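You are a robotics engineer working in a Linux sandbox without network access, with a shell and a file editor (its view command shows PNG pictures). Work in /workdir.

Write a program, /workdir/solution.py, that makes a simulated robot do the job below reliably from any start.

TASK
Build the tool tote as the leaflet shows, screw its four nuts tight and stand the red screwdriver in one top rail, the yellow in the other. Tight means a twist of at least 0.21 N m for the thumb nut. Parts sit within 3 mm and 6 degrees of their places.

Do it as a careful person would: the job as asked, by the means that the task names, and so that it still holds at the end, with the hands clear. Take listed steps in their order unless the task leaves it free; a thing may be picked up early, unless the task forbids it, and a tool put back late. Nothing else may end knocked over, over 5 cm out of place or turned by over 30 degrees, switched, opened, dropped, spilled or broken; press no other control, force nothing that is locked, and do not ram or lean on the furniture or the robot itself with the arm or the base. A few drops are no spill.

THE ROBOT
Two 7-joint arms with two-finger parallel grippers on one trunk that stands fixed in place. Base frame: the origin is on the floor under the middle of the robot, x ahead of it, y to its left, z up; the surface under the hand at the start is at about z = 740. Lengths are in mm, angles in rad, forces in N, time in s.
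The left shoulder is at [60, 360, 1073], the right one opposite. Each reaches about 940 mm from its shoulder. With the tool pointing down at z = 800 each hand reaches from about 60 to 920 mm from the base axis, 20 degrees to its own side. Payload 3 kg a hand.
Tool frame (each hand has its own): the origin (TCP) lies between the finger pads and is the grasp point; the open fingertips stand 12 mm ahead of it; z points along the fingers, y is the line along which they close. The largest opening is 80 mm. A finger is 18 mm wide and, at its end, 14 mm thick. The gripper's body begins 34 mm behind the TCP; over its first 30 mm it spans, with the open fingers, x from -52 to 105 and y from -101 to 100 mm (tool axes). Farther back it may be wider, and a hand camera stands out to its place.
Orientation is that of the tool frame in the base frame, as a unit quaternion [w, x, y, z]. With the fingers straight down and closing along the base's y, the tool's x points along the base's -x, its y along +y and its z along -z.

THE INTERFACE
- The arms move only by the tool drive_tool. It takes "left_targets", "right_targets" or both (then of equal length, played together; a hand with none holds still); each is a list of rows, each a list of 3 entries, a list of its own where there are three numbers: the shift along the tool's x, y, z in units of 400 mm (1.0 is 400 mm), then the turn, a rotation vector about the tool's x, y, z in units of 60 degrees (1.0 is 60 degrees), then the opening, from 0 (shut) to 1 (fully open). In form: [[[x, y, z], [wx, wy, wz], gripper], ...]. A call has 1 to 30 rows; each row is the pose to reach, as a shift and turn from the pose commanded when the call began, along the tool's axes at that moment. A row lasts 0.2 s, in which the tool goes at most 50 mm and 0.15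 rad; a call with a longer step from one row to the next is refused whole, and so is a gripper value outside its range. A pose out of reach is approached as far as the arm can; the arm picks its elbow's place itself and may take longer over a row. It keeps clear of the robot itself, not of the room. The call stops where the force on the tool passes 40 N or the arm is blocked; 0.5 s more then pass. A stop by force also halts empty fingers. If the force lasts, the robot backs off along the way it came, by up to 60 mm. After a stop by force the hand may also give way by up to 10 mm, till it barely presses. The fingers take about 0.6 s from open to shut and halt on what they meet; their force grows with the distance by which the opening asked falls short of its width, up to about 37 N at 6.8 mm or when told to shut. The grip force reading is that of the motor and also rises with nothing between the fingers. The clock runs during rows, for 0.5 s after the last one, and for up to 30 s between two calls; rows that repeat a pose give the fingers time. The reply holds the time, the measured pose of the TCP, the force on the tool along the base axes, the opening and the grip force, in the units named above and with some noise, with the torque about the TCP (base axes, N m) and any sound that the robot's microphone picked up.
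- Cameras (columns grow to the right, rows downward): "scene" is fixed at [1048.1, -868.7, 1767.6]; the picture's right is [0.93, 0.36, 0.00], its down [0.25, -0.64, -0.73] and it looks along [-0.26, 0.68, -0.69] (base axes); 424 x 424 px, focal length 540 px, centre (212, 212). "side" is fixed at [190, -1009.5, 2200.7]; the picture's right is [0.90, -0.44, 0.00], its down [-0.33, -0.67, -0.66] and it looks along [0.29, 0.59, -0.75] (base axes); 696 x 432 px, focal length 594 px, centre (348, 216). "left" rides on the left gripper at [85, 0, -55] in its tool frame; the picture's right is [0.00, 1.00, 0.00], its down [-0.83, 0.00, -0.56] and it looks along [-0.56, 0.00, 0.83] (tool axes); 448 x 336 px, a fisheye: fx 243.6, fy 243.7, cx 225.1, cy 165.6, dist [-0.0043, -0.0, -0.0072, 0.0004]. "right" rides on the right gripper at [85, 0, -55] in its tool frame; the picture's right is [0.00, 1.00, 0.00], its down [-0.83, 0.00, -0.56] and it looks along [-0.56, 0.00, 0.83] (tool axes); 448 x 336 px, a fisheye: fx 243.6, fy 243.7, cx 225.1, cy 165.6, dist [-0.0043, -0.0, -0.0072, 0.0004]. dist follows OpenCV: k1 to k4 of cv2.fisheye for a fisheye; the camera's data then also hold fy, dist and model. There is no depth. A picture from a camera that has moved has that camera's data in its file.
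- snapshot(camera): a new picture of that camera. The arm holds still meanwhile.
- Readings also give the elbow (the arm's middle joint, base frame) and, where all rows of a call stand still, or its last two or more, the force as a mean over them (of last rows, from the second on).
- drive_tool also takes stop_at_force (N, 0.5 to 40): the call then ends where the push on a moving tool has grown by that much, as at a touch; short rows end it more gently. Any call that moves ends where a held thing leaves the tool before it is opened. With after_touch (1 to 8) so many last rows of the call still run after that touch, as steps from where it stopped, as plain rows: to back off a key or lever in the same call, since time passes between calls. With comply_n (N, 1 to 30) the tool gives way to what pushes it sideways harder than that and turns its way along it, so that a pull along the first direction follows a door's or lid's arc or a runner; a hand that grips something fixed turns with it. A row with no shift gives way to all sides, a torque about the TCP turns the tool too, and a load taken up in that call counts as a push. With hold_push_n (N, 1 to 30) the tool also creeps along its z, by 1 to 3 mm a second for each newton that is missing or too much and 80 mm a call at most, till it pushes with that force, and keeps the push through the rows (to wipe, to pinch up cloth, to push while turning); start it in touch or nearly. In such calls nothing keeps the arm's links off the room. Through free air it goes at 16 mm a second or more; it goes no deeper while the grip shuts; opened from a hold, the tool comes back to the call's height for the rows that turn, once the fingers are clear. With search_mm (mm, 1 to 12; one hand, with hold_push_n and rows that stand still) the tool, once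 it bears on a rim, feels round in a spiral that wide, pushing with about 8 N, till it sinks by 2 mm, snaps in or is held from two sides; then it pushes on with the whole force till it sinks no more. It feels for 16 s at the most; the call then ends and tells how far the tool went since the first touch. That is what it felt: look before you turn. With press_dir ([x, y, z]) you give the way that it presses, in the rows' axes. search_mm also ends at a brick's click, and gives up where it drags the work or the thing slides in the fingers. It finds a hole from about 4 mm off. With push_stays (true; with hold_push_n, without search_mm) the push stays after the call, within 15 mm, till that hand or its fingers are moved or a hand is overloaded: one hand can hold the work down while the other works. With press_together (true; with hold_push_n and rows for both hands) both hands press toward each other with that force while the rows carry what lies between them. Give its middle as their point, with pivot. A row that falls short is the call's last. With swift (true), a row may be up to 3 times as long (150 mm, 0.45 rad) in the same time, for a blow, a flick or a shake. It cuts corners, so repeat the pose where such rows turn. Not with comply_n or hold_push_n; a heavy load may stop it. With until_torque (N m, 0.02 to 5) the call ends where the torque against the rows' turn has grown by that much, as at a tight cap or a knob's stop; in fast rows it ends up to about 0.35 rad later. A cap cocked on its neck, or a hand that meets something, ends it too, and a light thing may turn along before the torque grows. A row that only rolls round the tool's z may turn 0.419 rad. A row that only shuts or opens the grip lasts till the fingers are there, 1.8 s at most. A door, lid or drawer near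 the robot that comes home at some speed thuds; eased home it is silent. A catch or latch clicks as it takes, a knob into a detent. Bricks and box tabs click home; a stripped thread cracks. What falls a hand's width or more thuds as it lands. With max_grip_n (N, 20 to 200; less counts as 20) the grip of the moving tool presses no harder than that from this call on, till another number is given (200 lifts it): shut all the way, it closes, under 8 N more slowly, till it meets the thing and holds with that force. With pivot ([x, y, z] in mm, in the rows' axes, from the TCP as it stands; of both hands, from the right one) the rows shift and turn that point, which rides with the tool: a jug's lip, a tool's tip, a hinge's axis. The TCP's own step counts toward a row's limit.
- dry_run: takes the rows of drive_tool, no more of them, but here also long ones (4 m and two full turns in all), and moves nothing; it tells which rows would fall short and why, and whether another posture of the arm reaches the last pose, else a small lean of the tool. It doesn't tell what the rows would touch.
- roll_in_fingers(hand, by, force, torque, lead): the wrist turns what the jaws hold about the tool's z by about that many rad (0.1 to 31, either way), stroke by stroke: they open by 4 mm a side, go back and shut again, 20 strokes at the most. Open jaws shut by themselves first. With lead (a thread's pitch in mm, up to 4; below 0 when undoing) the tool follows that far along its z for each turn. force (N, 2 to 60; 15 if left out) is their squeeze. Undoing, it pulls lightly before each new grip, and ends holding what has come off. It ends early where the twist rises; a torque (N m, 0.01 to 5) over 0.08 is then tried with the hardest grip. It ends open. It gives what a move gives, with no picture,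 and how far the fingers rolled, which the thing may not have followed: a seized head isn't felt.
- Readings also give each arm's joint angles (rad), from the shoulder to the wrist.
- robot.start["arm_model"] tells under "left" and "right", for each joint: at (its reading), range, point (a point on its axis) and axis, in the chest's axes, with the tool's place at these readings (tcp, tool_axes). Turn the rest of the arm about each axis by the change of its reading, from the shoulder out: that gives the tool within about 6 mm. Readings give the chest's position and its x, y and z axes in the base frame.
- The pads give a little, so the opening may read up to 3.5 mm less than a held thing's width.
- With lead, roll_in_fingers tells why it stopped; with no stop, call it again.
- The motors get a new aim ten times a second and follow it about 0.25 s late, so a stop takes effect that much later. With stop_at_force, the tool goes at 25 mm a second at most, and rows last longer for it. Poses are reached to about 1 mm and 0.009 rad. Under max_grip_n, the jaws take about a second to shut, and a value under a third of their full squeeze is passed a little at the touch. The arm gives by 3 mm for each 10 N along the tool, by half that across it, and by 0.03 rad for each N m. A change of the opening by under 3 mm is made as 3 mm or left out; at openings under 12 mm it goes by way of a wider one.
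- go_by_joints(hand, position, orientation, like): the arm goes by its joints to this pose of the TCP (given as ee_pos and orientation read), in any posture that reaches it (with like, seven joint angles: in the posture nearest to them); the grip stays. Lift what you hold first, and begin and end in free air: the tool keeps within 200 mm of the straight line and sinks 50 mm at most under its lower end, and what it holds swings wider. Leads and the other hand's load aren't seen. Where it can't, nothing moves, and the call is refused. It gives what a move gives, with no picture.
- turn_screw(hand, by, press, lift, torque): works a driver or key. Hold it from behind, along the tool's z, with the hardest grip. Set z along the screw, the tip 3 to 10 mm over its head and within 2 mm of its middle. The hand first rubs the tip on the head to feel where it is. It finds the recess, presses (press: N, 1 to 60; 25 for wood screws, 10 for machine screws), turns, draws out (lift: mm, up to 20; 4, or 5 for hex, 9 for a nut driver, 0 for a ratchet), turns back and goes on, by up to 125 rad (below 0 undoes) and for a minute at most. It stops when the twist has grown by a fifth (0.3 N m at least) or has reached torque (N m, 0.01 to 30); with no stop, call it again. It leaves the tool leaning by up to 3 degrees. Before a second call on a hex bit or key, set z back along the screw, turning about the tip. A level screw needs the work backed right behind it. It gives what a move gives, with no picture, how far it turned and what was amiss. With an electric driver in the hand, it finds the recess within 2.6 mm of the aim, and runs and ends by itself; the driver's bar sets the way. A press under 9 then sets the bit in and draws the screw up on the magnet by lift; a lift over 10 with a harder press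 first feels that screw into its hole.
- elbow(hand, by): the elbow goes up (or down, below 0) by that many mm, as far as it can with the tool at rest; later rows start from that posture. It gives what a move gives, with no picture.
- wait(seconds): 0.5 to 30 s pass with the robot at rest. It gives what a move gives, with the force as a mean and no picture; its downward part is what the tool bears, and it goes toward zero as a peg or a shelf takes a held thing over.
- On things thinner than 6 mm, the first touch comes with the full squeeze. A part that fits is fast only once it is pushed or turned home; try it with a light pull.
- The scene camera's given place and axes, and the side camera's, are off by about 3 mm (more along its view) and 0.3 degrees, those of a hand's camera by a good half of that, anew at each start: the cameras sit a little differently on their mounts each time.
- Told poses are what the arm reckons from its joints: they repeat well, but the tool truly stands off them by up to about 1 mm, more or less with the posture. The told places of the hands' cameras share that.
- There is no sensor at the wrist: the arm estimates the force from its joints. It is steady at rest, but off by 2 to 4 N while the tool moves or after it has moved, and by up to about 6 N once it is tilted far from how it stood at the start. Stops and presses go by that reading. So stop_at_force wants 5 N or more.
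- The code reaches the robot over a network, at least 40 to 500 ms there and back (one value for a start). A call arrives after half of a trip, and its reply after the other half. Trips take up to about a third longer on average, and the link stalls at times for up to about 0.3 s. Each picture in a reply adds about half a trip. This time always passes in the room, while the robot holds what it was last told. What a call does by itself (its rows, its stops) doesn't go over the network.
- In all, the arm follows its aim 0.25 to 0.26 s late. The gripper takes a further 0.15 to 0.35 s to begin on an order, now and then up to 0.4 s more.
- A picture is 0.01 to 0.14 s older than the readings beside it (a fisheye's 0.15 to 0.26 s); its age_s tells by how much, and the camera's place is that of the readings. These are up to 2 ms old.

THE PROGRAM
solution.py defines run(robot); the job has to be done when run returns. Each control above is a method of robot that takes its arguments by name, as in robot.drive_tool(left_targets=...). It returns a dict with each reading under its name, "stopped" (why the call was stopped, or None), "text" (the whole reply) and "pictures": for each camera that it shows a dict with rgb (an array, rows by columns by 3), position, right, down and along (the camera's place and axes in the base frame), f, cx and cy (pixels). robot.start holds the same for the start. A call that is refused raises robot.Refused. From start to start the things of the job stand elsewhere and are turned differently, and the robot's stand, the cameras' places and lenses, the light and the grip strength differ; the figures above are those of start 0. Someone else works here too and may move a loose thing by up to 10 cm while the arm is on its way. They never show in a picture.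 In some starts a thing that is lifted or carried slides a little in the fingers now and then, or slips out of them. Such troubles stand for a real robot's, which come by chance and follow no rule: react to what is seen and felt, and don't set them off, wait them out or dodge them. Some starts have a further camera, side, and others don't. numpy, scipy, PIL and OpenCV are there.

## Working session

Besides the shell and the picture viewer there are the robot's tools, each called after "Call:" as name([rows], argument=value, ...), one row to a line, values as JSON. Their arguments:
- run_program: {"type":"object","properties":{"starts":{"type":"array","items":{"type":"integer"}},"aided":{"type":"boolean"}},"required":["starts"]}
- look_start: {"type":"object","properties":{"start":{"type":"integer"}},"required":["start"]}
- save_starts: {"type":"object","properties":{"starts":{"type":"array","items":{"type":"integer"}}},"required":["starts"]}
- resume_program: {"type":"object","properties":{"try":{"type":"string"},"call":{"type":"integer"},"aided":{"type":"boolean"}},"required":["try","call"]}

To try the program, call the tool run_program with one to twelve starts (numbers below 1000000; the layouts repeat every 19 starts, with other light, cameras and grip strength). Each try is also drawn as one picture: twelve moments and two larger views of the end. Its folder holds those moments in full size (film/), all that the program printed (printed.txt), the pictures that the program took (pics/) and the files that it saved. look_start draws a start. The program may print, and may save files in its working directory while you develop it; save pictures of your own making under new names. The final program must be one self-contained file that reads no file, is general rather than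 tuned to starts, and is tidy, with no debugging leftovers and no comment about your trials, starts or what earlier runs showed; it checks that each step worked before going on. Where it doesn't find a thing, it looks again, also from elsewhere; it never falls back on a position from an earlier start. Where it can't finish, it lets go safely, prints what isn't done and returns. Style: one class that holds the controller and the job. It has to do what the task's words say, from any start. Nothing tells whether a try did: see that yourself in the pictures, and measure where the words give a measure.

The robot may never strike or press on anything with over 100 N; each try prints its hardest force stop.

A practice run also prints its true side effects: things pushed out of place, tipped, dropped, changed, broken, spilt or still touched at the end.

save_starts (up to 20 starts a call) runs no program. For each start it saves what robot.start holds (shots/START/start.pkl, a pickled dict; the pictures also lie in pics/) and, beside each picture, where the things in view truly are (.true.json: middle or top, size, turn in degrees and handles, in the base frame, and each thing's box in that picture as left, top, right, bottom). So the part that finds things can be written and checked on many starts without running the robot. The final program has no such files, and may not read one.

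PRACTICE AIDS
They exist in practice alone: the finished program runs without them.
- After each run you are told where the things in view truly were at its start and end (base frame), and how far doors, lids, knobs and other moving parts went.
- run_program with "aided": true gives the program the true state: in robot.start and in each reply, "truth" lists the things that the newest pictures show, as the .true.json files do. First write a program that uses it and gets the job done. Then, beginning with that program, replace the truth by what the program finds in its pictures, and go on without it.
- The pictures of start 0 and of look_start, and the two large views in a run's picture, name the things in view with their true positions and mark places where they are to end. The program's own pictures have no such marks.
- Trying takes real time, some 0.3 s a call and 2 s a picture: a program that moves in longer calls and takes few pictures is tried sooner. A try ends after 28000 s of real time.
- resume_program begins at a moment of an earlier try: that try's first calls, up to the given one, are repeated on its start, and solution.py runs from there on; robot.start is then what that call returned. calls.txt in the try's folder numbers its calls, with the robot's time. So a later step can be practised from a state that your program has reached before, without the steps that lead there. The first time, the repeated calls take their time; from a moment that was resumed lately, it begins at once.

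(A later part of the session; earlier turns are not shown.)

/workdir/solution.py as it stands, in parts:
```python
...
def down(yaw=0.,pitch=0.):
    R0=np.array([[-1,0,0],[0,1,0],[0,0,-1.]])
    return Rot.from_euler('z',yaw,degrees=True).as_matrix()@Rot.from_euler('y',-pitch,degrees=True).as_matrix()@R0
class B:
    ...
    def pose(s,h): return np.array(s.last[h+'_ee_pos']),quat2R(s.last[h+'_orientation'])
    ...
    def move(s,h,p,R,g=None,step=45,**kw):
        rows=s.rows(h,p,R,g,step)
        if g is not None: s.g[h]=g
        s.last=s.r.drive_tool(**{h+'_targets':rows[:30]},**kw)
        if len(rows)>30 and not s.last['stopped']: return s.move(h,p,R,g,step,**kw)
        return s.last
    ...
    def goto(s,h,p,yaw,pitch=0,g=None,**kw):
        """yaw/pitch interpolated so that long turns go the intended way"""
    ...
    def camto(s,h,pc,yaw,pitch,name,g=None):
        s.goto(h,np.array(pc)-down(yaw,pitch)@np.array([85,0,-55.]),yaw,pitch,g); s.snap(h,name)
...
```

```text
left [ 637.2   29.3 1012.8] -15 -5 err [ 0.   1.2 -0.3] None F [-0.6, -0.4, 0.6] w 79.9 0.1 t 21.1 []
left [ 625.  240. 1020.] 0 0 err [-1.2  0.  -1. ] None F [-0.2, -0.6, 0.9] w 79.9 0.0 t 22.8 []
left [ 625.  420. 1020.] 0 0 err [ 1.2 -0.3  1. ] None F [-1.1, 0.2, 1.2] w 79.9 0.0 t 24.5 []
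real 32.65148305892944
0 [ 0.1 -1.2  0.6] [ 0.34 -0.11  0.  ] [-0.3, -1.1, 0.2] 27.1
1 [-0.9 -0.5 -0.8] [-0.23 -0.23  0.  ] [-1.5, -1.0, 0.4] 28.6
2 [ 0.1  0.8 -0.6] [ 0.23  0.34 -0.11] [-0.2, -0.5, 1.0] 29.4
3 [ 0.3 -0.4  0.7] [-0.23 -0.23  0.  ] [0.1, 0.2, -0.1] 30.2
  wait [ 0.  -0.4  0.7] [0.0, 0.0, -0.1]
0 [ 0.8  0.2 -0.4] [0.11 0.46 0.23] [0.0, 0.1, 0.1] 32.9
1 [-0.4 -0.1 -0.1] [ 0.   -0.34  0.11] [-0.4, 0.1, 0.2] 33.8
2 [-0.3 -0.5  0. ] [ 0.   -0.23  0.11] [0.0, -0.5, 0.4] 34.6
3 [0.3 0.9 0. ] [ 0.    0.34 -0.34] [0.6, 0.3, 0.3] 35.4
  wait [0.4 0.9 0.1] [0.6, 0.3, 0.3]
0 [ 0.4 -0.7  0.5] [0.   0.23 0.23] [-1.0, -0.5, 0.4] 37.7
1 [-0.4  0.5 -0.5] [ 0.   -0.34 -0.34] [0.3, -0.1, 0.0] 38.6
2 [-0.1 -0.2 -0.5] [0.   0.34 0.11] [-0.9, -1.1, -0.6] 39.4
3 [ 0.  -0.1  0.1] [ 0.   -0.34  0.11] [0.3, -0.5, -0.2] 40.1
  wait [-0.1 -0.1  0. ] [0.3, -0.6, -0.2]
0 [ 0.5 -0.4  0.3] [0.   0.34 0.11] [-0.4, 1.0, 0.5] 42.5
1 [0.4 0.4 0.3] [ 0.   -0.11 -0.23] [0.8, -0.2, -0.6] 43.3
2 [0.  0.1 0.3] [ 0.   -0.11  0.34] [-1.0, -0.6, 0.3] 44.0
3 [-0.2 -0.3 -0.6] [ 0.   -0.11 -0.34] [-0.5, -0.8, 0.2] 44.8
  wait [-0.2 -0.2 -0.5] [-0.4, -0.9, 0.3]
real 48.28082776069641

start 5: the program ran to its end; ended at 54 s after 46 calls; force stops 0; side effects: none; picture: runs/004_start5/film.png
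truly, at the start (base frame, mm): tote floor middle [790.0, 95.0, 793.0], turned 93.0 degrees; slotted corner post middle [618.0, -79.0, 777.0], turned -35.0 degrees; slotted corner post middle [632.0, 31.0, 777.0], turned 164.0 degrees; slotted corner post middle [637.0, -257.0, 777.0], turned 117.0 degrees; slotted corner post middle [717.0, -250.0, 777.0], turned -78.0 degrees; long side board middle [722.0, 425.0, 781.0], turned -88.0 degrees; short end board middle [597.0, 352.0, 781.0], turned -88.0 degrees; notched divider middle [661.0, 352.0, 783.0], turned -88.0 degrees; long side board middle [785.0, 427.0, 781.0], turned -88.0 degrees; short end board middle [594.0, 492.0, 781.0], turned -88.0 degrees; notched divider middle [657.0, 496.0, 783.0], turned -88.0 degrees; handle board middle [848.0, 429.0, 820.0], turned -88.0 degrees; top rail middle [762.0, -92.0, 745.0], turned 89.0 degrees; short screwdriver middle [889.0, -263.0, 812.0], turned -97.0 degrees; top rail middle [763.0, -172.0, 745.0], turned -90.0 degrees; short screwdriver middle [899.0, -176.0, 812.0], turned -97.0 degrees
truly, at the end (base frame, mm): tote floor middle [790.0, 95.0, 793.0], turned 93.0 degrees; slotted corner post middle [618.0, -79.0, 777.0], turned -35.0 degrees; slotted corner post middle [632.0, 31.0, 777.0], turned 164.0 degrees; slotted corner post middle [637.0, -257.0, 777.0], turned 117.0 degrees; slotted corner post middle [717.0, -250.0, 777.0], turned -78.0 degrees; long side board middle [722.0, 425.0, 781.0], turned -88.0 degrees; short end board middle [597.0, 352.0, 781.0], turned -88.0 degrees; notched divider middle [661.0, 352.0, 783.0], turned -88.0 degrees; long side board middle [785.0, 427.0, 781.0], turned -88.0 degrees; short end board middle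 [594.0, 492.0, 781.0], turned -88.0 degrees; notched divider middle [657.0, 496.0, 783.0], turned -88.0 degrees; handle board middle [848.0, 429.0, 820.0], turned -88.0 degrees; top rail middle [762.0, -92.0, 745.0], turned 89.0 degrees; short screwdriver middle [889.0, -263.0, 812.0], turned -97.0 degrees; top rail middle [763.0, -172.0, 745.0], turned -90.0 degrees; short screwdriver middle [899.0, -176.0, 812.0], turned -97.0 degrees
] 0 0 err [-0.2  0.5 -0.6] None F [0.3, 0.0, -0.3] w 79.9 0.1 t 1.8 []
right [ 703.8 -480.   996.4] 0 -18 err [0.1 0.1 1.4] None F [0.5, -2.7, 3.1] w 79.9 0.1 t 4.1 []
right [ 703.8 -300.   996.4] 0 -18 err [-0.5 -0.1 -0.8] None F [2.7, -1.2, 0.9] w 79.9 0.0 t 6.0 []
right [ 687.9 -120.   999.9] 0 -15 err [0.1 0.  0.6] None F [0.8, -0.4, 1.6] w 79.9 0.0 t 8.5 []
right [ 637.2   -9.3 1012.8] 15 -5 err [0.  0.2 0.6] None F [1.5, -0.4, 0.4] w 79.9 0.1 t 10.6 []
right [ 625. -220. 1020.] 0 0 err [-0.4 -0.8 -0.5] None F [1.5, -0.7, 0.2] w 79.9 0.1 t 12.7 []
right [ 625. -400. 1020.] 0 0 err [-1.1  0.3  1.4] None F [1.2, -0.3, 1.3] w 79.9 0.1 t 14.6 []
right [ 500. -450. 1050.] 0 0 err [ 0.   0.1 -0.3] None F [1.6, -1.0, 0.6] w 79.9 0.1 t 16.5 []
left [703.8 500.  996.4] 0 -18 err [-0.  -0.8 -0.4] None F [0.6, 0.7, -0.4] w 79.9 0.0 t 18.4 []
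left [703.8 320.  996.4] 0 -18 err [0.4 0.5 1.3] None F [0.4, 0.5, 0.3] w 79.9 0.1 t 20.3 []
left [687.9 140.  999.9] 0 -15 err [-0.2 -0.1  0.8] None F [-0.2, 0.1, -0.9] w 79.9 0.1 t 22.4 []
left [ 637.2   29.3 1012.8] -15 -5 err [0.2 0.6 1. ] None F [0.3, 0.5, -0.3] w 79.9 0.1 t 24.2 []
left [ 625.  240. 1020.] 0 0 err [-1.4  0.1 -0.4] None F [0.1, 0.1, -0.6] w 79.9 0.0 t 26.4 []
left [ 625.  420. 1020.] 0 0 err [ 0.8 -0.3  0.9] None F [1.0, -0.1, -0.5] w 79.9 0.1 t 28.3 []
real 39.58171820640564
0 [-1.  -1.2  0. ] [ 0.11 -0.11 -0.23] [-0.2, -0.5, 0.8] 31.5
1 [-0.2  1.1  0.3] [ 0.23 -0.11 -0.11] [0.6, -1.0, -0.5] 33.2
2 [-0.2  0.4  0. ] [-0.34  0.46  0.34] [1.6, -1.8, -0.6] 34.2
3 [0.  0.3 0. ] [ 0.23 -0.11 -0.23] [1.3, -0.7, 0.2] 35.1
  wait [-0.1  0.2  0. ] [1.2, -0.7, 0.3]
0 [0.4 0.  0.3] [0.   0.34 0.  ] [0.8, -0.1, 2.0] 38.2
1 [ 0.1 -0.3  0.3] [-0.23 -0.46 -0.11] [0.9, -1.3, 1.4] 39.2
2 [ 0.2 -0.2 -1. ] [-0.23  0.23 -0.11] [2.0, -2.0, 1.4] 40.1
3 [ 0.4 -0.1  0.3] [0.34 0.11 0.46] [1.2, -2.5, 1.1] 41.1
  wait [ 0.4 -0.1  0.2] [1.3, -2.6, 1.0]
0 [-0.8  0.8  0.8] [-0.11 -0.23 -0.11] [0.6, -0.9, 0.1] 43.8
1 [ 0.4 -0.4 -0.4] [-0.23 -0.11  0.  ] [0.3, -2.6, 1.2] 44.8
2 [ 0.4 -0.3 -0.2] [ 0.34 -0.23  0.  ] [-0.1, -2.0, 0.9] 45.7
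3 [-0.7  0.5 -0.3] [-0.11  0.23 -0.11] [0.3, -0.7, 1.8] 46.7
  wait [-0.7  0.5 -0.3] [0.4, -0.9, 1.9]
0 [ 0.5 -0.2  0.2] [0.34 0.34 0.  ] [1.0, -0.7, 0.2] 49.3
1 [ 0.4 -0.4  0.3] [-0.23 -0.23 -0.11] [1.1, -0.2, 1.5] 50.3
2 [-0.8  0.5  0.1] [-0.23 -0.23  0.  ] [0.5, 0.1, 2.0] 51.3
3 [ 0.4 -0.6  0.2] [0.34 0.34 0.  ] [0.7, -1.3, 0.7] 52.2
  wait [ 0.4 -0.6  0.2] [0.5, -1.3, 0.7]
real 61.225804805755615

start 6: the program ran to its end; ended at 59 s after 46 calls; force stops 0; side effects: none; picture: runs/004_start6/film.png
truly, at the start (base frame, mm): tote floor middle [669.0, 160.0, 793.0], turned -178.0 degrees; slotted corner post middle [603.0, -269.0, 777.0], turned 131.0 degrees; slotted corner post middle [559.0, -106.0, 777.0], turned -33.0 degrees; slotted corner post middle [598.0, 20.0, 777.0], turned -101.0 degrees; slotted corner post middle [703.0, -263.0, 777.0], turned 159.0 degrees; long side board middle [719.0, 506.0, 781.0], turned -104.0 degrees; short end board middle [580.0, 470.0, 781.0], turned -104.0 degrees; notched divider middle [640.0, 452.0, 783.0], turned -104.0 degrees; long side board middle [780.0, 490.0, 781.0], turned -104.0 degrees; short end board middle [615.0, 605.0, 781.0], turned -104.0 degrees; notched divider middle [676.0, 592.0, 783.0], turned -104.0 degrees; handle board middle [841.0, 475.0, 820.0], turned -104.0 degrees; top rail middle [798.0, -27.0, 745.0], turned 117.0 degrees; short screwdriver middle [865.0, -224.0, 812.0], turned -125.0 degrees; top rail middle [686.0, -168.0, 745.0], turned 83.0 degrees; short screwdriver middle [915.0, -152.0, 812.0], turned -125.0 degrees
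truly, at the end (base frame, mm): tote floor middle [669.0, 160.0, 793.0], turned -178.0 degrees; slotted corner post middle [603.0, -269.0, 777.0], turned 131.0 degrees; slotted corner post middle [559.0, -106.0, 777.0], turned -33.0 degrees; slotted corner post middle [598.0, 20.0, 777.0], turned -101.0 degrees; slotted corner post middle [703.0, -263.0, 777.0], turned 159.0 degrees; long side board middle [719.0, 506.0, 781.0], turned -104.0 degrees; short end board middle [580.0, 470.0, 781.0], turned -104.0 degrees; notched divider middle [640.0, 452.0, 783.0], turned -104.0 degrees; long side board middle [780.0, 490.0, 781.0], turned -104.0 degrees; short end board middle [615.0, 605.0, 781.0], turned -104.0 degrees; notched divider middle [676.0, 592.0, 783.0], turned -104.0 degrees; handle board middle [841.0, 475.0, 820.0], turned -104.0 degrees; top rail middle [798.0, -27.0, 745.0], turned 117.0 degrees; short screwdriver middle [865.0, -224.0, 812.0], turned -125.0 degrees; top rail middle [686.0, -168.0, 745.0], turned 83.0 degrees; short screwdriver middle [915.0, -152.0, 812.0], turned -125.0 degrees
0.] 0 0 err [ 0.1 -0.8  0.9] None F [1.0, 2.6, -1.8] w 80.0 0.1 t 2.5 []
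right [ 703.8 -480.   996.4] 0 -18 err [0.9 0.4 0.8] None F [-0.2, 0.6, 0.4] w 80.0 0.1 t 5.4 []
right [ 703.8 -300.   996.4] 0 -18 err [-1.4 -0.5 -1.8] None F [0.9, -0.8, -0.4] w 80.0 0.0 t 7.5 []
right [ 687.9 -120.   999.9] 0 -15 err [0.8 0.1 0.9] None F [-0.5, -0.4, 0.8] w 80.0 0.0 t 9.8 []
right [ 637.2   -9.3 1012.8] 15 -5 err [ 0.  -0.9  0.3] None F [0.4, -0.3, -0.9] w 80.0 0.1 t 11.7 []
right [ 625. -220. 1020.] 0 0 err [-1.8  0.3  0.5] None F [0.6, 1.3, -0.6] w 80.0 0.0 t 14.0 []
right [ 625. -400. 1020.] 0 0 err [0.6 0.8 0.2] None F [0.0, 0.7, 0.9] w 80.0 0.1 t 16.3 []
right [ 500. -450. 1050.] 0 0 err [-0.1 -0.5 -1.1] None F [0.0, -0.2, -0.3] w 80.0 0.2 t 18.4 []
left [703.8 500.  996.4] 0 -18 err [-0.5  1.5  1. ] None F [1.2, 0.6, -0.6] w 80.0 0.2 t 21.0 []
left [703.8 320.  996.4] 0 -18 err [-0.4 -1.   0.5] None F [0.2, 2.4, -1.0] w 80.0 0.1 t 23.3 []
left [687.9 140.  999.9] 0 -15 err [ 1.5  1.8 -0.2] None F [1.1, 2.4, -0.1] w 80.0 0.1 t 26.1 []
left [ 637.2   29.3 1012.8] -15 -5 err [-1.2 -1.  -0. ] None F [0.9, 3.7, 0.8] w 80.0 0.0 t 28.8 []
left [ 625.  240. 1020.] 0 0 err [-0.5 -0.4 -0.8] None F [0.1, 1.4, 0.4] w 80.0 0.1 t 31.1 []
left [ 625.  420. 1020.] 0 0 err [1.  0.  0.3] None F [0.3, 2.2, -0.8] w 80.0 0.0 t 33.6 []
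real 43.10352969169617
0 [-0.7  1.   0. ] [ 0.11 -0.11  0.  ] [-1.6, -0.8, 0.5] 36.1
1 [ 0.  -1.  -0.2] [-0.11  0.34  0.  ] [-1.5, 0.0, 0.6] 37.2
2 [0.4 0.1 0. ] [ 0.   -0.34  0.  ] [-1.0, -0.3, 0.8] 38.2
3 [0.2 0.1 0. ] [-0.11  0.34  0.  ] [-1.0, -0.5, 0.7] 39.2
  wait [0.4 0.1 0. ] [-1.0, -0.5, 0.6]
0 [-0.4  0.1  0.7] [0.11 0.   0.  ] [-0.5, -1.0, -0.2] 42.5
1 [-0.3 -0.1 -0.5] [ 0.   -0.11  0.  ] [-0.5, -0.2, 0.7] 43.5
2 [ 0.5 -0.2  0.7] [ 0.   -0.11  0.  ] [-0.3, 0.0, 0.3] 44.6
3 [-0.7  0.1 -0.5] [ 0.   -0.11  0.  ] [-0.1, -0.4, 0.8] 45.6
  wait [-0.6  0.  -0.4] [-0.2, -0.4, 0.7]
0 [0.1 0.2 0.2] [ 0.   -0.11  0.  ] [0.9, 0.4, 0.1] 48.5
1 [ 0.   0.2 -0.2] [-0.11  0.46  0.  ] [0.9, 0.4, 0.3] 49.5
2 [-0.2 -0.3 -0.2] [ 0.   -0.11  0.  ] [1.5, 0.7, 0.1] 50.5
3 [-0.1 -0.3 -0.2] [ 0.   -0.11  0.  ] [1.4, 0.7, 0.2] 51.5
  wait [-0.1 -0.3 -0.2] [1.5, 0.7, 0.3]
0 [0.6 0.2 0.4] [ 0.   -0.11  0.  ] [0.5, 0.6, 0.2] 54.4
1 [0.5 0.2 0.7] [ 0.   -0.11  0.  ] [0.6, 0.7, 0.3] 55.4
2 [-0.7 -0.3 -0.2] [-0.11  0.23  0.  ] [0.3, 0.8, -0.1] 56.4
3 [ 0.4  0.4 -0.7] [ 0.   -0.11  0.  ] [0.6, 0.4, -0.1] 57.4
  wait [ 0.4  0.4 -0.6] [0.6, 0.3, -0.1]
real 61.51857614517212

start 7: the program ran to its end; ended at 54 s after 46 calls; force stops 0; side effects: none; picture: runs/004_start7/film.png
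truly, at the start (base frame, mm): tote floor middle [766.0, 2.0, 793.0], turned -176.0 degrees; slotted corner post middle [888.0, -260.0, 777.0], turned -77.0 degrees; slotted corner post middle [567.0, -380.0, 777.0], turned 25.0 degrees; slotted corner post middle [655.0, -559.0, 777.0], turned -123.0 degrees; slotted corner post middle [587.0, -102.0, 777.0], turned -49.0 degrees; long side board middle [720.0, 280.0, 781.0], turned -76.0 degrees; short end board middle [614.0, 182.0, 781.0], turned -76.0 degrees; notched divider middle [676.0, 195.0, 783.0], turned -76.0 degrees; long side board middle [781.0, 296.0, 781.0], turned -76.0 degrees; short end board middle [581.0, 318.0, 781.0], turned -76.0 degrees; notched divider middle [641.0, 335.0, 783.0], turned -76.0 degrees; handle board middle [842.0, 311.0, 820.0], turned -76.0 degrees; top rail middle [704.0, -251.0, 745.0], turned 79.0 degrees; short screwdriver middle [773.0, -507.0, 812.0], turned -96.0 degrees; top rail middle [714.0, -347.0, 745.0], turned -93.0 degrees; short screwdriver middle [781.0, -420.0, 812.0], turned -96.0 degrees
truly, at the end (base frame, mm): tote floor middle [766.0, 2.0, 793.0], turned -176.0 degrees; slotted corner post middle [888.0, -260.0, 777.0], turned -77.0 degrees; slotted corner post middle [567.0, -380.0, 777.0], turned 25.0 degrees; slotted corner post middle [655.0, -559.0, 777.0], turned -123.0 degrees; slotted corner post middle [587.0, -102.0, 777.0], turned -49.0 degrees; long side board middle [720.0, 280.0, 781.0], turned -76.0 degrees; short end board middle [614.0, 182.0, 781.0], turned -76.0 degrees; notched divider middle [676.0, 195.0, 783.0], turned -76.0 degrees; long side board middle [781.0, 296.0, 781.0], turned -76.0 degrees; short end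 board middle [581.0, 318.0, 781.0], turned -76.0 degrees; notched divider middle [641.0, 335.0, 783.0], turned -76.0 degrees; handle board middle [842.0, 311.0, 820.0], turned -76.0 degrees; top rail middle [704.0, -251.0, 745.0], turned 79.0 degrees; short screwdriver middle [773.0, -507.0, 812.0], turned -96.0 degrees; top rail middle [714.0, -347.0, 745.0], turned -93.0 degrees; short screwdriver middle [781.0, -420.0, 812.0], turned -96.0 degrees
500.  450. 1050.] 0 0 err [-0.8 -0.2  0.2] None F [1.5, 0.0, -0.7] w 79.9 0.0 t 1.7 []
right [ 703.8 -480.   996.4] 0 -18 err [0.1 0.1 0.7] None F [1.4, 0.2, 0.0] w 79.9 0.1 t 3.9 []
right [ 703.8 -300.   996.4] 0 -18 err [ 0.1 -0.2 -0.6] None F [1.0, 1.0, 1.5] w 79.9 0.2 t 5.8 []
right [ 687.9 -120.   999.9] 0 -15 err [-0.4  0.5  0.6] None F [2.5, 0.5, 1.5] w 79.9 0.0 t 8.1 []
right [ 637.2   -9.3 1012.8] 15 -5 err [ 0.1 -0.8  0.3] None F [1.6, 1.3, 2.2] w 79.9 0.0 t 9.9 []
right [ 625. -220. 1020.] 0 0 err [ 0.1 -0.1 -0.7] None F [0.2, 0.7, 0.0] w 79.9 0.0 t 12.0 []
right [ 625. -400. 1020.] 0 0 err [0.5 1.3 0.2] None F [-0.3, 0.6, -1.3] w 79.9 0.1 t 14.8 []
right [ 500. -450. 1050.] 0 0 err [ 0.5 -0.8  0.8] None F [0.9, 0.5, -0.7] w 79.9 0.1 t 17.5 []
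left [703.8 500.  996.4] 0 -18 err [-0.1 -0.6  1. ] None F [0.9, 2.0, -0.6] w 79.9 0.0 t 19.3 []
left [703.8 320.  996.4] 0 -18 err [ 0.4 -0.4 -1.4] None F [2.3, 2.4, 0.7] w 79.9 0.1 t 21.2 []
left [687.9 140.  999.9] 0 -15 err [-0.7  0.7  0.5] None F [2.0, 2.0, 0.5] w 79.9 0.0 t 23.4 []
left [ 637.2   29.3 1012.8] -15 -5 err [ 0.9  0.9 -0.3] None F [-0.4, 3.1, 0.4] w 79.9 0.0 t 25.2 []
left [ 625.  240. 1020.] 0 0 err [-0.5 -0.3 -0.3] None F [0.5, 1.6, -0.7] w 79.9 0.2 t 27.3 []
left [ 625.  420. 1020.] 0 0 err [ 0.2 -0.8  0.1] None F [0.5, 0.8, -1.0] w 79.9 0.1 t 29.5 []
real 33.412142276763916
0 [0.2 0.4 0.2] [0.11 0.23 0.  ] [-0.1, 1.3, 1.2] 31.9
1 [ 0.5 -0.1 -0.2] [ 0.    0.11 -0.11] [0.6, 2.4, 0.6] 32.9
2 [ 0.2  0.  -0.1] [ 0.   -0.34  0.34] [0.6, 1.1, 1.4] 33.8
3 [ 0.  -0.1  0.8] [ 0.    0.34 -0.23] [1.6, 0.7, 0.9] 34.8
  wait [0.1 0.  0.6] [1.5, 0.8, 1.0]
0 [-0.8  0.   0.5] [ 0.   -0.11 -0.11] [0.8, 0.2, 1.1] 37.9
1 [ 0.2 -0.7  0.5] [-0.11 -0.34  0.46] [0.3, 1.9, 0.0] 38.9
2 [ 0.2  0.2 -0.5] [-0.11  0.34 -0.23] [0.8, 2.7, 0.6] 39.9
3 [0.6 0.4 0.8] [-0.11 -0.23 -0.11] [1.8, 1.1, -1.5] 40.9
  wait [0.4 0.3 0.6] [1.8, 1.1, -1.6]
0 [-1.1 -0.2  0. ] [0.34 0.23 0.23] [0.5, 1.0, 0.3] 43.6
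1 [ 0.6 -0.1 -0.7] [-0.11 -0.11 -0.11] [0.6, 0.1, 1.2] 44.8
2 [0.  0.4 0.8] [-0.11 -0.23 -0.11] [0.6, -0.2, 1.2] 45.8
3 [-0.2 -0.9 -0.4] [-0.11 -0.11 -0.11] [0.3, 0.5, 2.2] 46.7
  wait [-0.2 -0.8 -0.3] [0.3, 0.4, 2.3]
0 [ 0.4  0.3 -0.3] [-0.11  0.46  0.46] [-1.0, 0.4, 0.2] 49.5
1 [-0.1  0.  -0.3] [ 0.34 -0.11 -0.23] [-0.7, -0.8, -0.7] 50.5
2 [-0.3 -0.4 -0.2] [-0.11 -0.11 -0.11] [-0.4, 1.4, -0.3] 51.4
3 [0.  0.7 0.9] [-0.11 -0.23 -0.11] [-0.1, 0.5, -0.9] 52.4
  wait [0.  0.6 0.8] [-0.1, 0.6, -1.0]
real 50.740941286087036

start 8: the program ran to its end; ended at 53 s after 46 calls; force stops 0; side effects: none; picture: runs/004_start8/film.png
truly, at the start (base frame, mm): tote floor middle [736.0, 52.0, 793.0], turned -89.0 degrees; slotted corner post middle [611.0, -176.0, 777.0], turned -24.0 degrees; slotted corner post middle [650.0, -284.0, 777.0], turned -35.0 degrees; slotted corner post middle [903.0, -133.0, 777.0], turned 110.0 degrees; slotted corner post middle [618.0, -472.0, 777.0], turned 133.0 degrees; long side board middle [744.0, 372.0, 781.0], turned -77.0 degrees; short end board middle [636.0, 276.0, 781.0], turned -77.0 degrees; notched divider middle [698.0, 288.0, 783.0], turned -77.0 degrees; long side board middle [805.0, 385.0, 781.0], turned -77.0 degrees; short end board middle [605.0, 413.0, 781.0], turned -77.0 degrees; notched divider middle [667.0, 428.0, 783.0], turned -77.0 degrees; handle board middle [867.0, 399.0, 820.0], turned -77.0 degrees; top rail middle [744.0, -187.0, 745.0], turned -103.0 degrees; short screwdriver middle [951.0, -326.0, 812.0], turned -92.0 degrees; top rail middle [906.0, -450.0, 745.0], turned -88.0 degrees; short screwdriver middle [953.0, -238.0, 812.0], turned -92.0 degrees
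truly, at the end (base frame, mm): tote floor middle [736.0, 52.0, 793.0], turned -89.0 degrees; slotted corner post middle [611.0, -176.0, 777.0], turned -24.0 degrees; slotted corner post middle [650.0, -284.0, 777.0], turned -35.0 degrees; slotted corner post middle [903.0, -133.0, 777.0], turned 110.0 degrees; slotted corner post middle [618.0, -472.0, 777.0], turned 133.0 degrees; long side board middle [744.0, 372.0, 781.0], turned -77.0 degrees; short end board middle [636.0, 276.0, 781.0], turned -77.0 degrees; notched divider middle [698.0, 288.0, 783.0], turned -77.0 degrees; long side board middle [805.0, 385.0, 781.0], turned -77.0 degrees; short end board middle [605.0, 413.0, 781.0], turned -77.0 degrees; notched divider middle [667.0, 428.0, 783.0], turned -77.0 degrees; handle board middle [867.0, 399.0, 820.0], turned -77.0 degrees; top rail middle [744.0, -187.0, 745.0], turned -103.0 degrees; short screwdriver middle [951.0, -326.0, 812.0], turned -92.0 degrees; top rail middle [906.0, -450.0, 745.0], turned -88.0 degrees; short screwdriver middle [953.0, -238.0, 812.0], turned -92.0 degrees
left [ 500.  450. 1050.] 0 0 err [-0.4 -0.1  0. ] None F [-1.0, 0.8, -0.3] w 79.9 0.0 t 2.0 []
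right [ 703.8 -480.   996.4] 0 -18 err [-0.3  0.2  0.6] None F [-1.3, 1.6, 1.4] w 79.9 0.1 t 4.0 []
right [ 703.8 -300.   996.4] 0 -18 err [ 0.5 -0.3 -0.8] None F [-0.1, 0.4, -0.3] w 79.9 0.0 t 5.9 []
right [ 687.9 -120.   999.9] 0 -15 err [-0.3  0.2  0.4] None F [-1.0, 0.6, 0.3] w 79.9 0.0 t 8.0 []
right [ 637.2   -9.3 1012.8] 15 -5 err [ 0.5 -0.6 -0.5] None F [0.8, 0.5, 0.9] w 79.9 0.1 t 9.6 []
right [ 625. -220. 1020.] 0 0 err [-0.9 -0.2  0.2] None F [-0.2, 0.8, 1.2] w 79.9 0.1 t 11.9 []
right [ 625. -400. 1020.] 0 0 err [0.  0.6 0.9] None F [-0.2, 2.3, 0.1] w 79.9 0.1 t 13.8 []
right [ 500. -450. 1050.] 0 0 err [ 0.   0.1 -0.1] None F [0.6, 1.4, 0.8] w 79.9 0.0 t 15.8 []
left [703.8 500.  996.4] 0 -18 err [0.1 0.1 0.6] None F [1.2, 0.0, -0.5] w 79.9 0.1 t 17.9 []
left [703.8 320.  996.4] 0 -18 err [-0.2  0.6 -0.6] None F [0.2, 1.0, -1.1] w 79.9 0.1 t 20.0 []
left [687.9 140.  999.9] 0 -15 err [0.6 0.4 1.5] None F [0.2, 0.8, -0.1] w 79.9 0.0 t 22.1 []
left [ 637.2   29.3 1012.8] -15 -5 err [-0.4 -0.2  0.2] None F [0.9, 2.4, 0.1] w 79.9 0.0 t 23.8 []
left [ 625.  240. 1020.] 0 0 err [-1.4  0.2 -0.2] None F [0.1, -1.3, 0.6] w 79.9 0.1 t 25.9 []
left [ 625.  420. 1020.] 0 0 err [ 0.9 -0.9  0.7] None F [-0.2, 0.5, 0.3] w 79.9 0.1 t 27.8 []
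real 40.78489017486572
0 [-1.  -0.5  1. ] [ 0.11  0.11 -0.23] [0.3, 0.7, 0.1] 30.8
1 [ 0.2  0.5 -1.1] [ 0.23 -0.46  0.23] [0.2, 0.5, 1.2] 32.5
2 [0.4 0.3 0. ] [-0.46  0.11 -0.34] [0.3, 0.3, -0.2] 33.4
3 [ 0.2 -0.1  0. ] [0.23 0.11 0.23] [0.2, 0.1, -0.3] 34.3
  wait [ 0.2 -0.2  0.4] [0.1, 0.4, -0.2]
0 [-0.4  0.5  0. ] [0.34 0.34 0.23] [-1.0, -0.8, 0.3] 37.4
1 [ 0.6 -0.5 -0.2] [-0.34 -0.46 -0.23] [0.2, 1.1, 0.7] 38.3
2 [-0.2  0.6 -0.2] [ 0.23  0.11 -0.34] [1.2, 0.8, 0.5] 39.3
3 [-0.5 -0.6 -0.1] [0.23 0.11 0.34] [1.0, 1.4, 0.5] 40.2
  wait [-0.5 -0.5 -0.2] [0.9, 1.4, 0.5]
0 [0.6 0.1 0.5] [-0.23  0.    0.23] [0.5, 1.8, 1.9] 42.9
1 [0.1 0.4 0. ] [-0.34  0.   -0.34] [0.7, 1.6, 1.3] 43.8
2 [ 0.1 -0.8 -0.1] [0.23 0.11 0.23] [0.3, 1.9, 1.1] 44.7
3 [-0.3  0.7 -0.1] [0.23 0.11 0.23] [0.3, 1.8, 0.5] 45.7
  wait [-0.3  0.7 -0.1] [0.2, 1.7, 0.5]
0 [-0.7 -0.8 -0.1] [-0.34 -0.34 -0.34] [0.1, 2.5, 0.2] 48.3
1 [ 0.5  0.2 -0.1] [0.23 0.11 0.23] [-0.5, 1.7, 0.3] 49.3
2 [0.5 0.3 0. ] [-0.34  0.   -0.23] [0.0, 0.7, 0.2] 50.2
3 [-0.8 -0.2  0. ] [0.23 0.11 0.23] [0.0, 1.1, -0.1] 51.2
  wait [-0.8  0.   0.3] [0.0, 1.1, 0.3]
real 58.930580615997314

start 9: the program ran to its end; ended at 57 s after 46 calls; force stops 0; side effects: none; picture: runs/004_start9/film.png
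truly, at the start (base frame, mm): tote floor middle [737.0, 170.0, 793.0], turned -17.0 degrees; slotted corner post middle [669.0, 13.0, 777.0], turned -82.0 degrees; slotted corner post middle [654.0, -226.0, 777.0], turned -80.0 degrees; slotted corner post middle [588.0, -165.0, 777.0], turned -130.0 degrees; slotted corner post middle [755.0, -360.0, 777.0], turned 58.0 degrees; long side board middle [714.0, 475.0, 781.0], turned -98.0 degrees; short end board middle [579.0, 423.0, 781.0], turned -98.0 degrees; notched divider middle [641.0, 412.0, 783.0], turned -98.0 degrees; long side board middle [776.0, 467.0, 781.0], turned -98.0 degrees; short end board middle [598.0, 562.0, 781.0], turned -98.0 degrees; notched divider middle [661.0, 555.0, 783.0], turned -98.0 degrees; handle board middle [839.0, 458.0, 820.0], turned -98.0 degrees; top rail middle [847.0, -51.0, 745.0], turned 87.0 degrees; short screwdriver middle [801.0, -287.0, 812.0], turned -82.0 degrees; top rail middle [667.0, -92.0, 745.0], turned -94.0 degrees; short screwdriver middle [789.0, -201.0, 812.0], turned -82.0 degrees
truly, at the end (base frame, mm): tote floor middle [737.0, 170.0, 793.0], turned -17.0 degrees; slotted corner post middle [669.0, 13.0, 777.0], turned -82.0 degrees; slotted corner post middle [654.0, -226.0, 777.0], turned -80.0 degrees; slotted corner post middle [588.0, -165.0, 777.0], turned -130.0 degrees; slotted corner post middle [755.0, -360.0, 777.0], turned 58.0 degrees; long side board middle [714.0, 475.0, 781.0], turned -98.0 degrees; short end board middle [579.0, 423.0, 781.0], turned -98.0 degrees; notched divider middle [641.0, 412.0, 783.0], turned -98.0 degrees; long side board middle [776.0, 467.0, 781.0], turned -98.0 degrees; short end board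 middle [598.0, 562.0, 781.0], turned -98.0 degrees; notched divider middle [661.0, 555.0, 783.0], turned -98.0 degrees; handle board middle [839.0, 458.0, 820.0], turned -98.0 degrees; top rail middle [847.0, -51.0, 745.0], turned 87.0 degrees; short screwdriver middle [801.0, -287.0, 812.0], turned -82.0 degrees; top rail middle [667.0, -92.0, 745.0], turned -94.0 degrees; short screwdriver middle [789.0, -201.0, 812.0], turned -82.0 degrees
 0.3  0.4] None F [-1.1, -2.0, -0.6] w 79.9 0.2 t 1.5 []
right [ 703.8 -480.   996.4] 0 -18 err [ 1.  -0.1  0.5] None F [0.3, -1.0, 0.8] w 79.9 0.0 t 3.8 []
right [ 703.8 -300.   996.4] 0 -18 err [-0.5 -0.1 -0.6] None F [0.1, -0.1, 0.9] w 79.9 0.0 t 6.0 []
right [ 687.9 -120.   999.9] 0 -15 err [-0.2  0.1 -0.1] None F [0.6, -1.7, 1.5] w 79.9 0.0 t 8.1 []
right [ 637.2   -9.3 1012.8] 15 -5 err [-0.5 -0.3  0.2] None F [0.8, -0.7, 0.2] w 79.9 0.0 t 9.8 []
right [ 625. -220. 1020.] 0 0 err [-0.9  0.1  0.1] None F [1.2, -1.2, 1.7] w 79.9 0.0 t 12.0 []
right [ 625. -400. 1020.] 0 0 err [-0.1  0.6  0. ] None F [1.7, 0.9, -0.3] w 79.9 0.2 t 14.4 []
right [ 500. -450. 1050.] 0 0 err [ 0.1 -0.2 -0.2] None F [0.8, 1.0, 0.0] w 79.9 0.0 t 16.4 []
left [703.8 500.  996.4] 0 -18 err [-0.  -0.2  2.1] None F [-1.6, -0.3, -1.7] w 79.9 0.0 t 18.9 []
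left [703.8 320.  996.4] 0 -18 err [ 0.2  1.  -1.7] None F [-1.2, -1.7, -0.5] w 79.9 0.1 t 21.6 []
left [687.9 140.  999.9] 0 -15 err [ 0.9 -1.  -0.2] None F [-2.5, -1.2, 0.3] w 79.9 0.0 t 24.5 []
left [ 637.2   29.3 1012.8] -15 -5 err [0.1 0.2 0.7] None F [0.3, -0.2, -2.2] w 79.9 0.0 t 26.4 []
left [ 625.  240. 1020.] 0 0 err [ 0.4 -1.3 -0.3] None F [-0.2, -1.1, -2.3] w 79.9 0.1 t 29.4 []
left [ 625.  420. 1020.] 0 0 err [-0.8  0.7  0.7] None F [-0.4, -0.9, -0.3] w 79.9 0.0 t 31.8 []
real 40.92347025871277
0 [-1.5  0.  -0.7] [ 0.    0.11 -0.23] [1.6, -2.4, 0.8] 34.2
1 [ 0.2 -0.7  0.6] [-0.11  0.11 -0.23] [1.4, -2.8, 0.3] 35.2
2 [ 0.4  0.7 -0.4] [ 0.34 -0.11  0.34] [1.0, -2.8, 0.9] 36.1
3 [-0.1 -0.9  0.4] [-0.11  0.11 -0.23] [1.0, -1.4, 0.7] 37.2
  wait [-0.1 -0.8  0.4] [0.9, -1.7, 0.8]
0 [ 0.8  0.5 -0.1] [-0.11  0.    0.34] [1.3, -0.7, 0.3] 40.6
1 [-0.9 -0.2  0.1] [-0.11 -0.23 -0.23] [1.8, -0.7, 0.6] 41.5
2 [ 0.5 -0.1  0. ] [0.11 0.34 0.34] [2.0, -0.9, 0.6] 42.5
3 [0.2 0.4 0. ] [ 0.23 -0.46 -0.23] [1.6, -1.0, -0.1] 43.5
  wait [ 0.   0.4 -0.2] [1.6, -0.9, -0.1]
0 [-0.2 -0.3  0.5] [-0.23 -0.23 -0.23] [1.7, 0.4, 1.3] 46.3
1 [-0.1 -0.3 -0.2] [0.11 0.34 0.34] [1.5, 0.4, 0.3] 47.5
2 [-0.1 -0.3 -0.1] [-0.11 -0.23 -0.23] [2.1, 0.1, -0.7] 48.5
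3 [ 0.2  1.  -0.5] [0.   0.23 0.23] [2.2, -0.2, -0.5] 49.5
  wait [ 0.3  0.5 -0.1] [2.5, 0.0, -0.2]
0 [ 0.1 -0.3  0. ] [0.   0.11 0.23] [1.9, 0.7, -0.5] 52.3
1 [ 0.  -0.1  0.1] [ 0.    0.11 -0.46] [1.6, 0.6, -0.5] 53.3
2 [ 0.  -0.1  0. ] [0.   0.11 0.23] [1.5, 0.5, -0.9] 54.3
3 [ 0.  -0.1  0. ] [0.   0.11 0.11] [1.5, 0.6, -0.9] 55.3
  wait [ 0.  -0.1  0. ] [1.5, 0.6, -0.8]
real 62.584450006484985
```

```bash
cd /workdir; ls runs; tail -23 runs/004_start0/printed.txt; grep real runs/*/printed.txt
```

```text
002_start0
003_start0
004_start0
004_start1
004_start2
004_start3
004_start4
004_start5
004_start6
004_start7
004_start8
004_start9
left [ 625.  420. 1020.] 0 0 err [ 0.1 -0.3  1.2] None F [0.3, -0.4, -1.3] w 79.9 0.0 t 26.6 []
real 40.58817648887634
0 [-1.4 -1.6 -0.1] [0.   0.23 0.11] [0.3, 0.2, 0.1] 29.6
1 [ 0.5  1.2 -0.4] [0.11 0.23 0.11] [-0.6, -1.0, 0.3] 31.3
2 [ 0.   0.  -0.2] [-0.11 -0.34 -0.46] [-0.6, -0.6, 0.1] 32.2
3 [-0.2  0.  -0.1] [0.11 0.23 0.11] [-0.3, -0.1, 0.1] 33.1
  wait [-0.1  0.   0. ] [-0.3, -0.3, -0.1]
0 [-0.1 -0.2  0.7] [0.11 0.23 0.23] [-0.3, -1.2, 0.8] 36.1
1 [ 0.1 -0.6 -0.3] [-0.23 -0.34 -0.34] [-0.1, 0.0, 0.3] 37.0
2 [-0.1  0.3 -0.4] [0.   0.11 0.23] [-0.8, 0.6, 0.9] 37.9
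3 [-0.1  0.3  0.9] [0.   0.11 0.23] [-0.8, 0.1, 0.5] 38.8
  wait [-0.1  0.3  0.8] [-0.7, 0.1, 0.2]
0 [ 0.5 -0.2 -0.2] [-0.11  0.   -0.34] [-0.4, -0.1, 1.2] 41.4
1 [-0.8  0.2 -0.3] [ 0.34 -0.23  0.23] [0.2, -0.2, 0.7] 42.3
2 [0.3 0.1 0.4] [ 0.    0.   -0.34] [0.2, -0.1, 0.8] 43.2
3 [ 0.3  0.2 -0.4] [0.   0.   0.23] [-0.7, -0.1, 1.1] 44.1
  wait [ 0.4  0.2 -0.3] [-0.5, -0.1, 1.2]
0 [ 0.2 -0.5  0.7] [0.   0.   0.23] [-1.1, -0.6, 0.5] 46.7
1 [-0.1  0.5 -0.5] [ 0.    0.   -0.34] [-0.2, -0.6, 0.8] 47.6
2 [ 0.1 -0.5 -0.5] [0.   0.   0.34] [0.0, -0.5, 0.8] 48.5
3 [ 0.2 -0.4  0.6] [ 0.    0.   -0.34] [-0.4, -0.2, 0.4] 49.4
  wait [0.  0.5 0.5] [-1.0, -0.4, 0.7]
real 57.01947259902954
runs/004_start0/printed.txt:real 40.58817648887634
runs/004_start0/printed.txt:real 57.01947259902954
runs/004_start1/printed.txt:real 45.87196397781372
runs/004_start1/printed.txt:real 65.92282891273499
runs/004_start2/printed.txt:real 44.12914204597473
runs/004_start2/printed.txt:real 70.86540579795837
runs/004_start3/printed.txt:real 36.832125186920166
runs/004_start3/printed.txt:real 57.06412100791931
runs/004_start4/printed.txt:real 32.65148305892944
runs/004_start4/printed.txt:real 48.28082776069641
runs/004_start5/printed.txt:real 39.58171820640564
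runs/004_start5/printed.txt:real 61.225804805755615
runs/004_start6/printed.txt:real 43.10352969169617
runs/004_start6/printed.txt:real 61.51857614517212
runs/004_start7/printed.txt:real 33.412142276763916
runs/004_start7/printed.txt:real 50.740941286087036
runs/004_start8/printed.txt:real 40.78489017486572
runs/004_start8/printed.txt:real 58.930580615997314
runs/004_start9/printed.txt:real 40.92347025871277
runs/004_start9/printed.txt:real 62.584450006484985
```

```bash
cd /workdir && ls -l --time-style=full-iso runs/004_start*/printed.txt | awk '{print $7,$9}'; cat base.txt > solution.py; cat >> solution.py <<'EOF'
import builtins
LOG=open('log.txt','w')
def print(*a): builtins.print(*a,file=LOG,flush=True)
def run(robot):
    b=B(robot); t=time.time()
    b.goto('left',[500,450,1050],0)
    k=0
    for pc,yaw,pitch in [((640,-480,1075),0,-18),((640,-300,1075),0,-18),((620,-120,1075),0,-15),((560,-30,1075),15,-5),((540,-220,1075),0,0),((540,-400,1075),0,0)]:
        b.camto('right',pc,yaw,pitch,f'sv{k}'); k+=1
    b.goto('right',[500,-450,1050],0)
    for pc,yaw,pitch in [((640,500,1075),0,-18),((640,320,1075),0,-18),((620,140,1075),0,-15),((560,50,1075),-15,-5),((540,240,1075),0,0),((540,420,1075),0,0)]:
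        b.camto('left',pc,yaw,pitch,f'sv{k}'); k+=1
    b.goto('left',[500,450,1050],0)
    h='right'; R=down(0,0); p=np.array([660,-60,960.]); b.move(h,p,R); cmd=np.zeros(3)
    def step(d,n=1,**kw):
        nonlocal cmd
        d=np.array(d,float); cmd=cmd+d
        b.last=robot.drive_tool(right_targets=[[list(R.T@d*(i+1)/n/400),[0,0,0],1] for i in range(n)],**kw)
        P,Rm=b.pose(h)
        print(d,'err',(P-p-cmd).round(2),Rot.from_matrix(Rm@R.T).as_rotvec(degrees=True).round(2),b.last['right_joint angles'],b.last['right_wrist_force'],b.last['time_s'])
    for i in range(3): step([0,0,0])
    for i in range(6): step([0,0,-4])
    for i in range(8): step([0.2,0,0])
    for i in range(8): step([-0.2,0,0])
    for i in range(6): step([0,0.3,0])
    for i in range(3): step([0,0,-4],stop_at_force=6)
    step([0,0,30])
    for i in range(3): step([0,0,-4],3)
EOF
```

```text
07:40:07.035949219 runs/004_start0/printed.txt
07:40:13.865748757 runs/004_start1/printed.txt
07:39:53.706271007 runs/004_start2/printed.txt
07:39:38.843174059 runs/004_start3/printed.txt
07:40:25.052537686 runs/004_start4/printed.txt
07:39:42.914366206 runs/004_start5/printed.txt
07:40:11.504520618 runs/004_start6/printed.txt
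07:40:32.788963014 runs/004_start7/printed.txt
07:40:11.373511703 runs/004_start8/printed.txt
07:39:44.274329442 runs/004_start9/printed.txt
```

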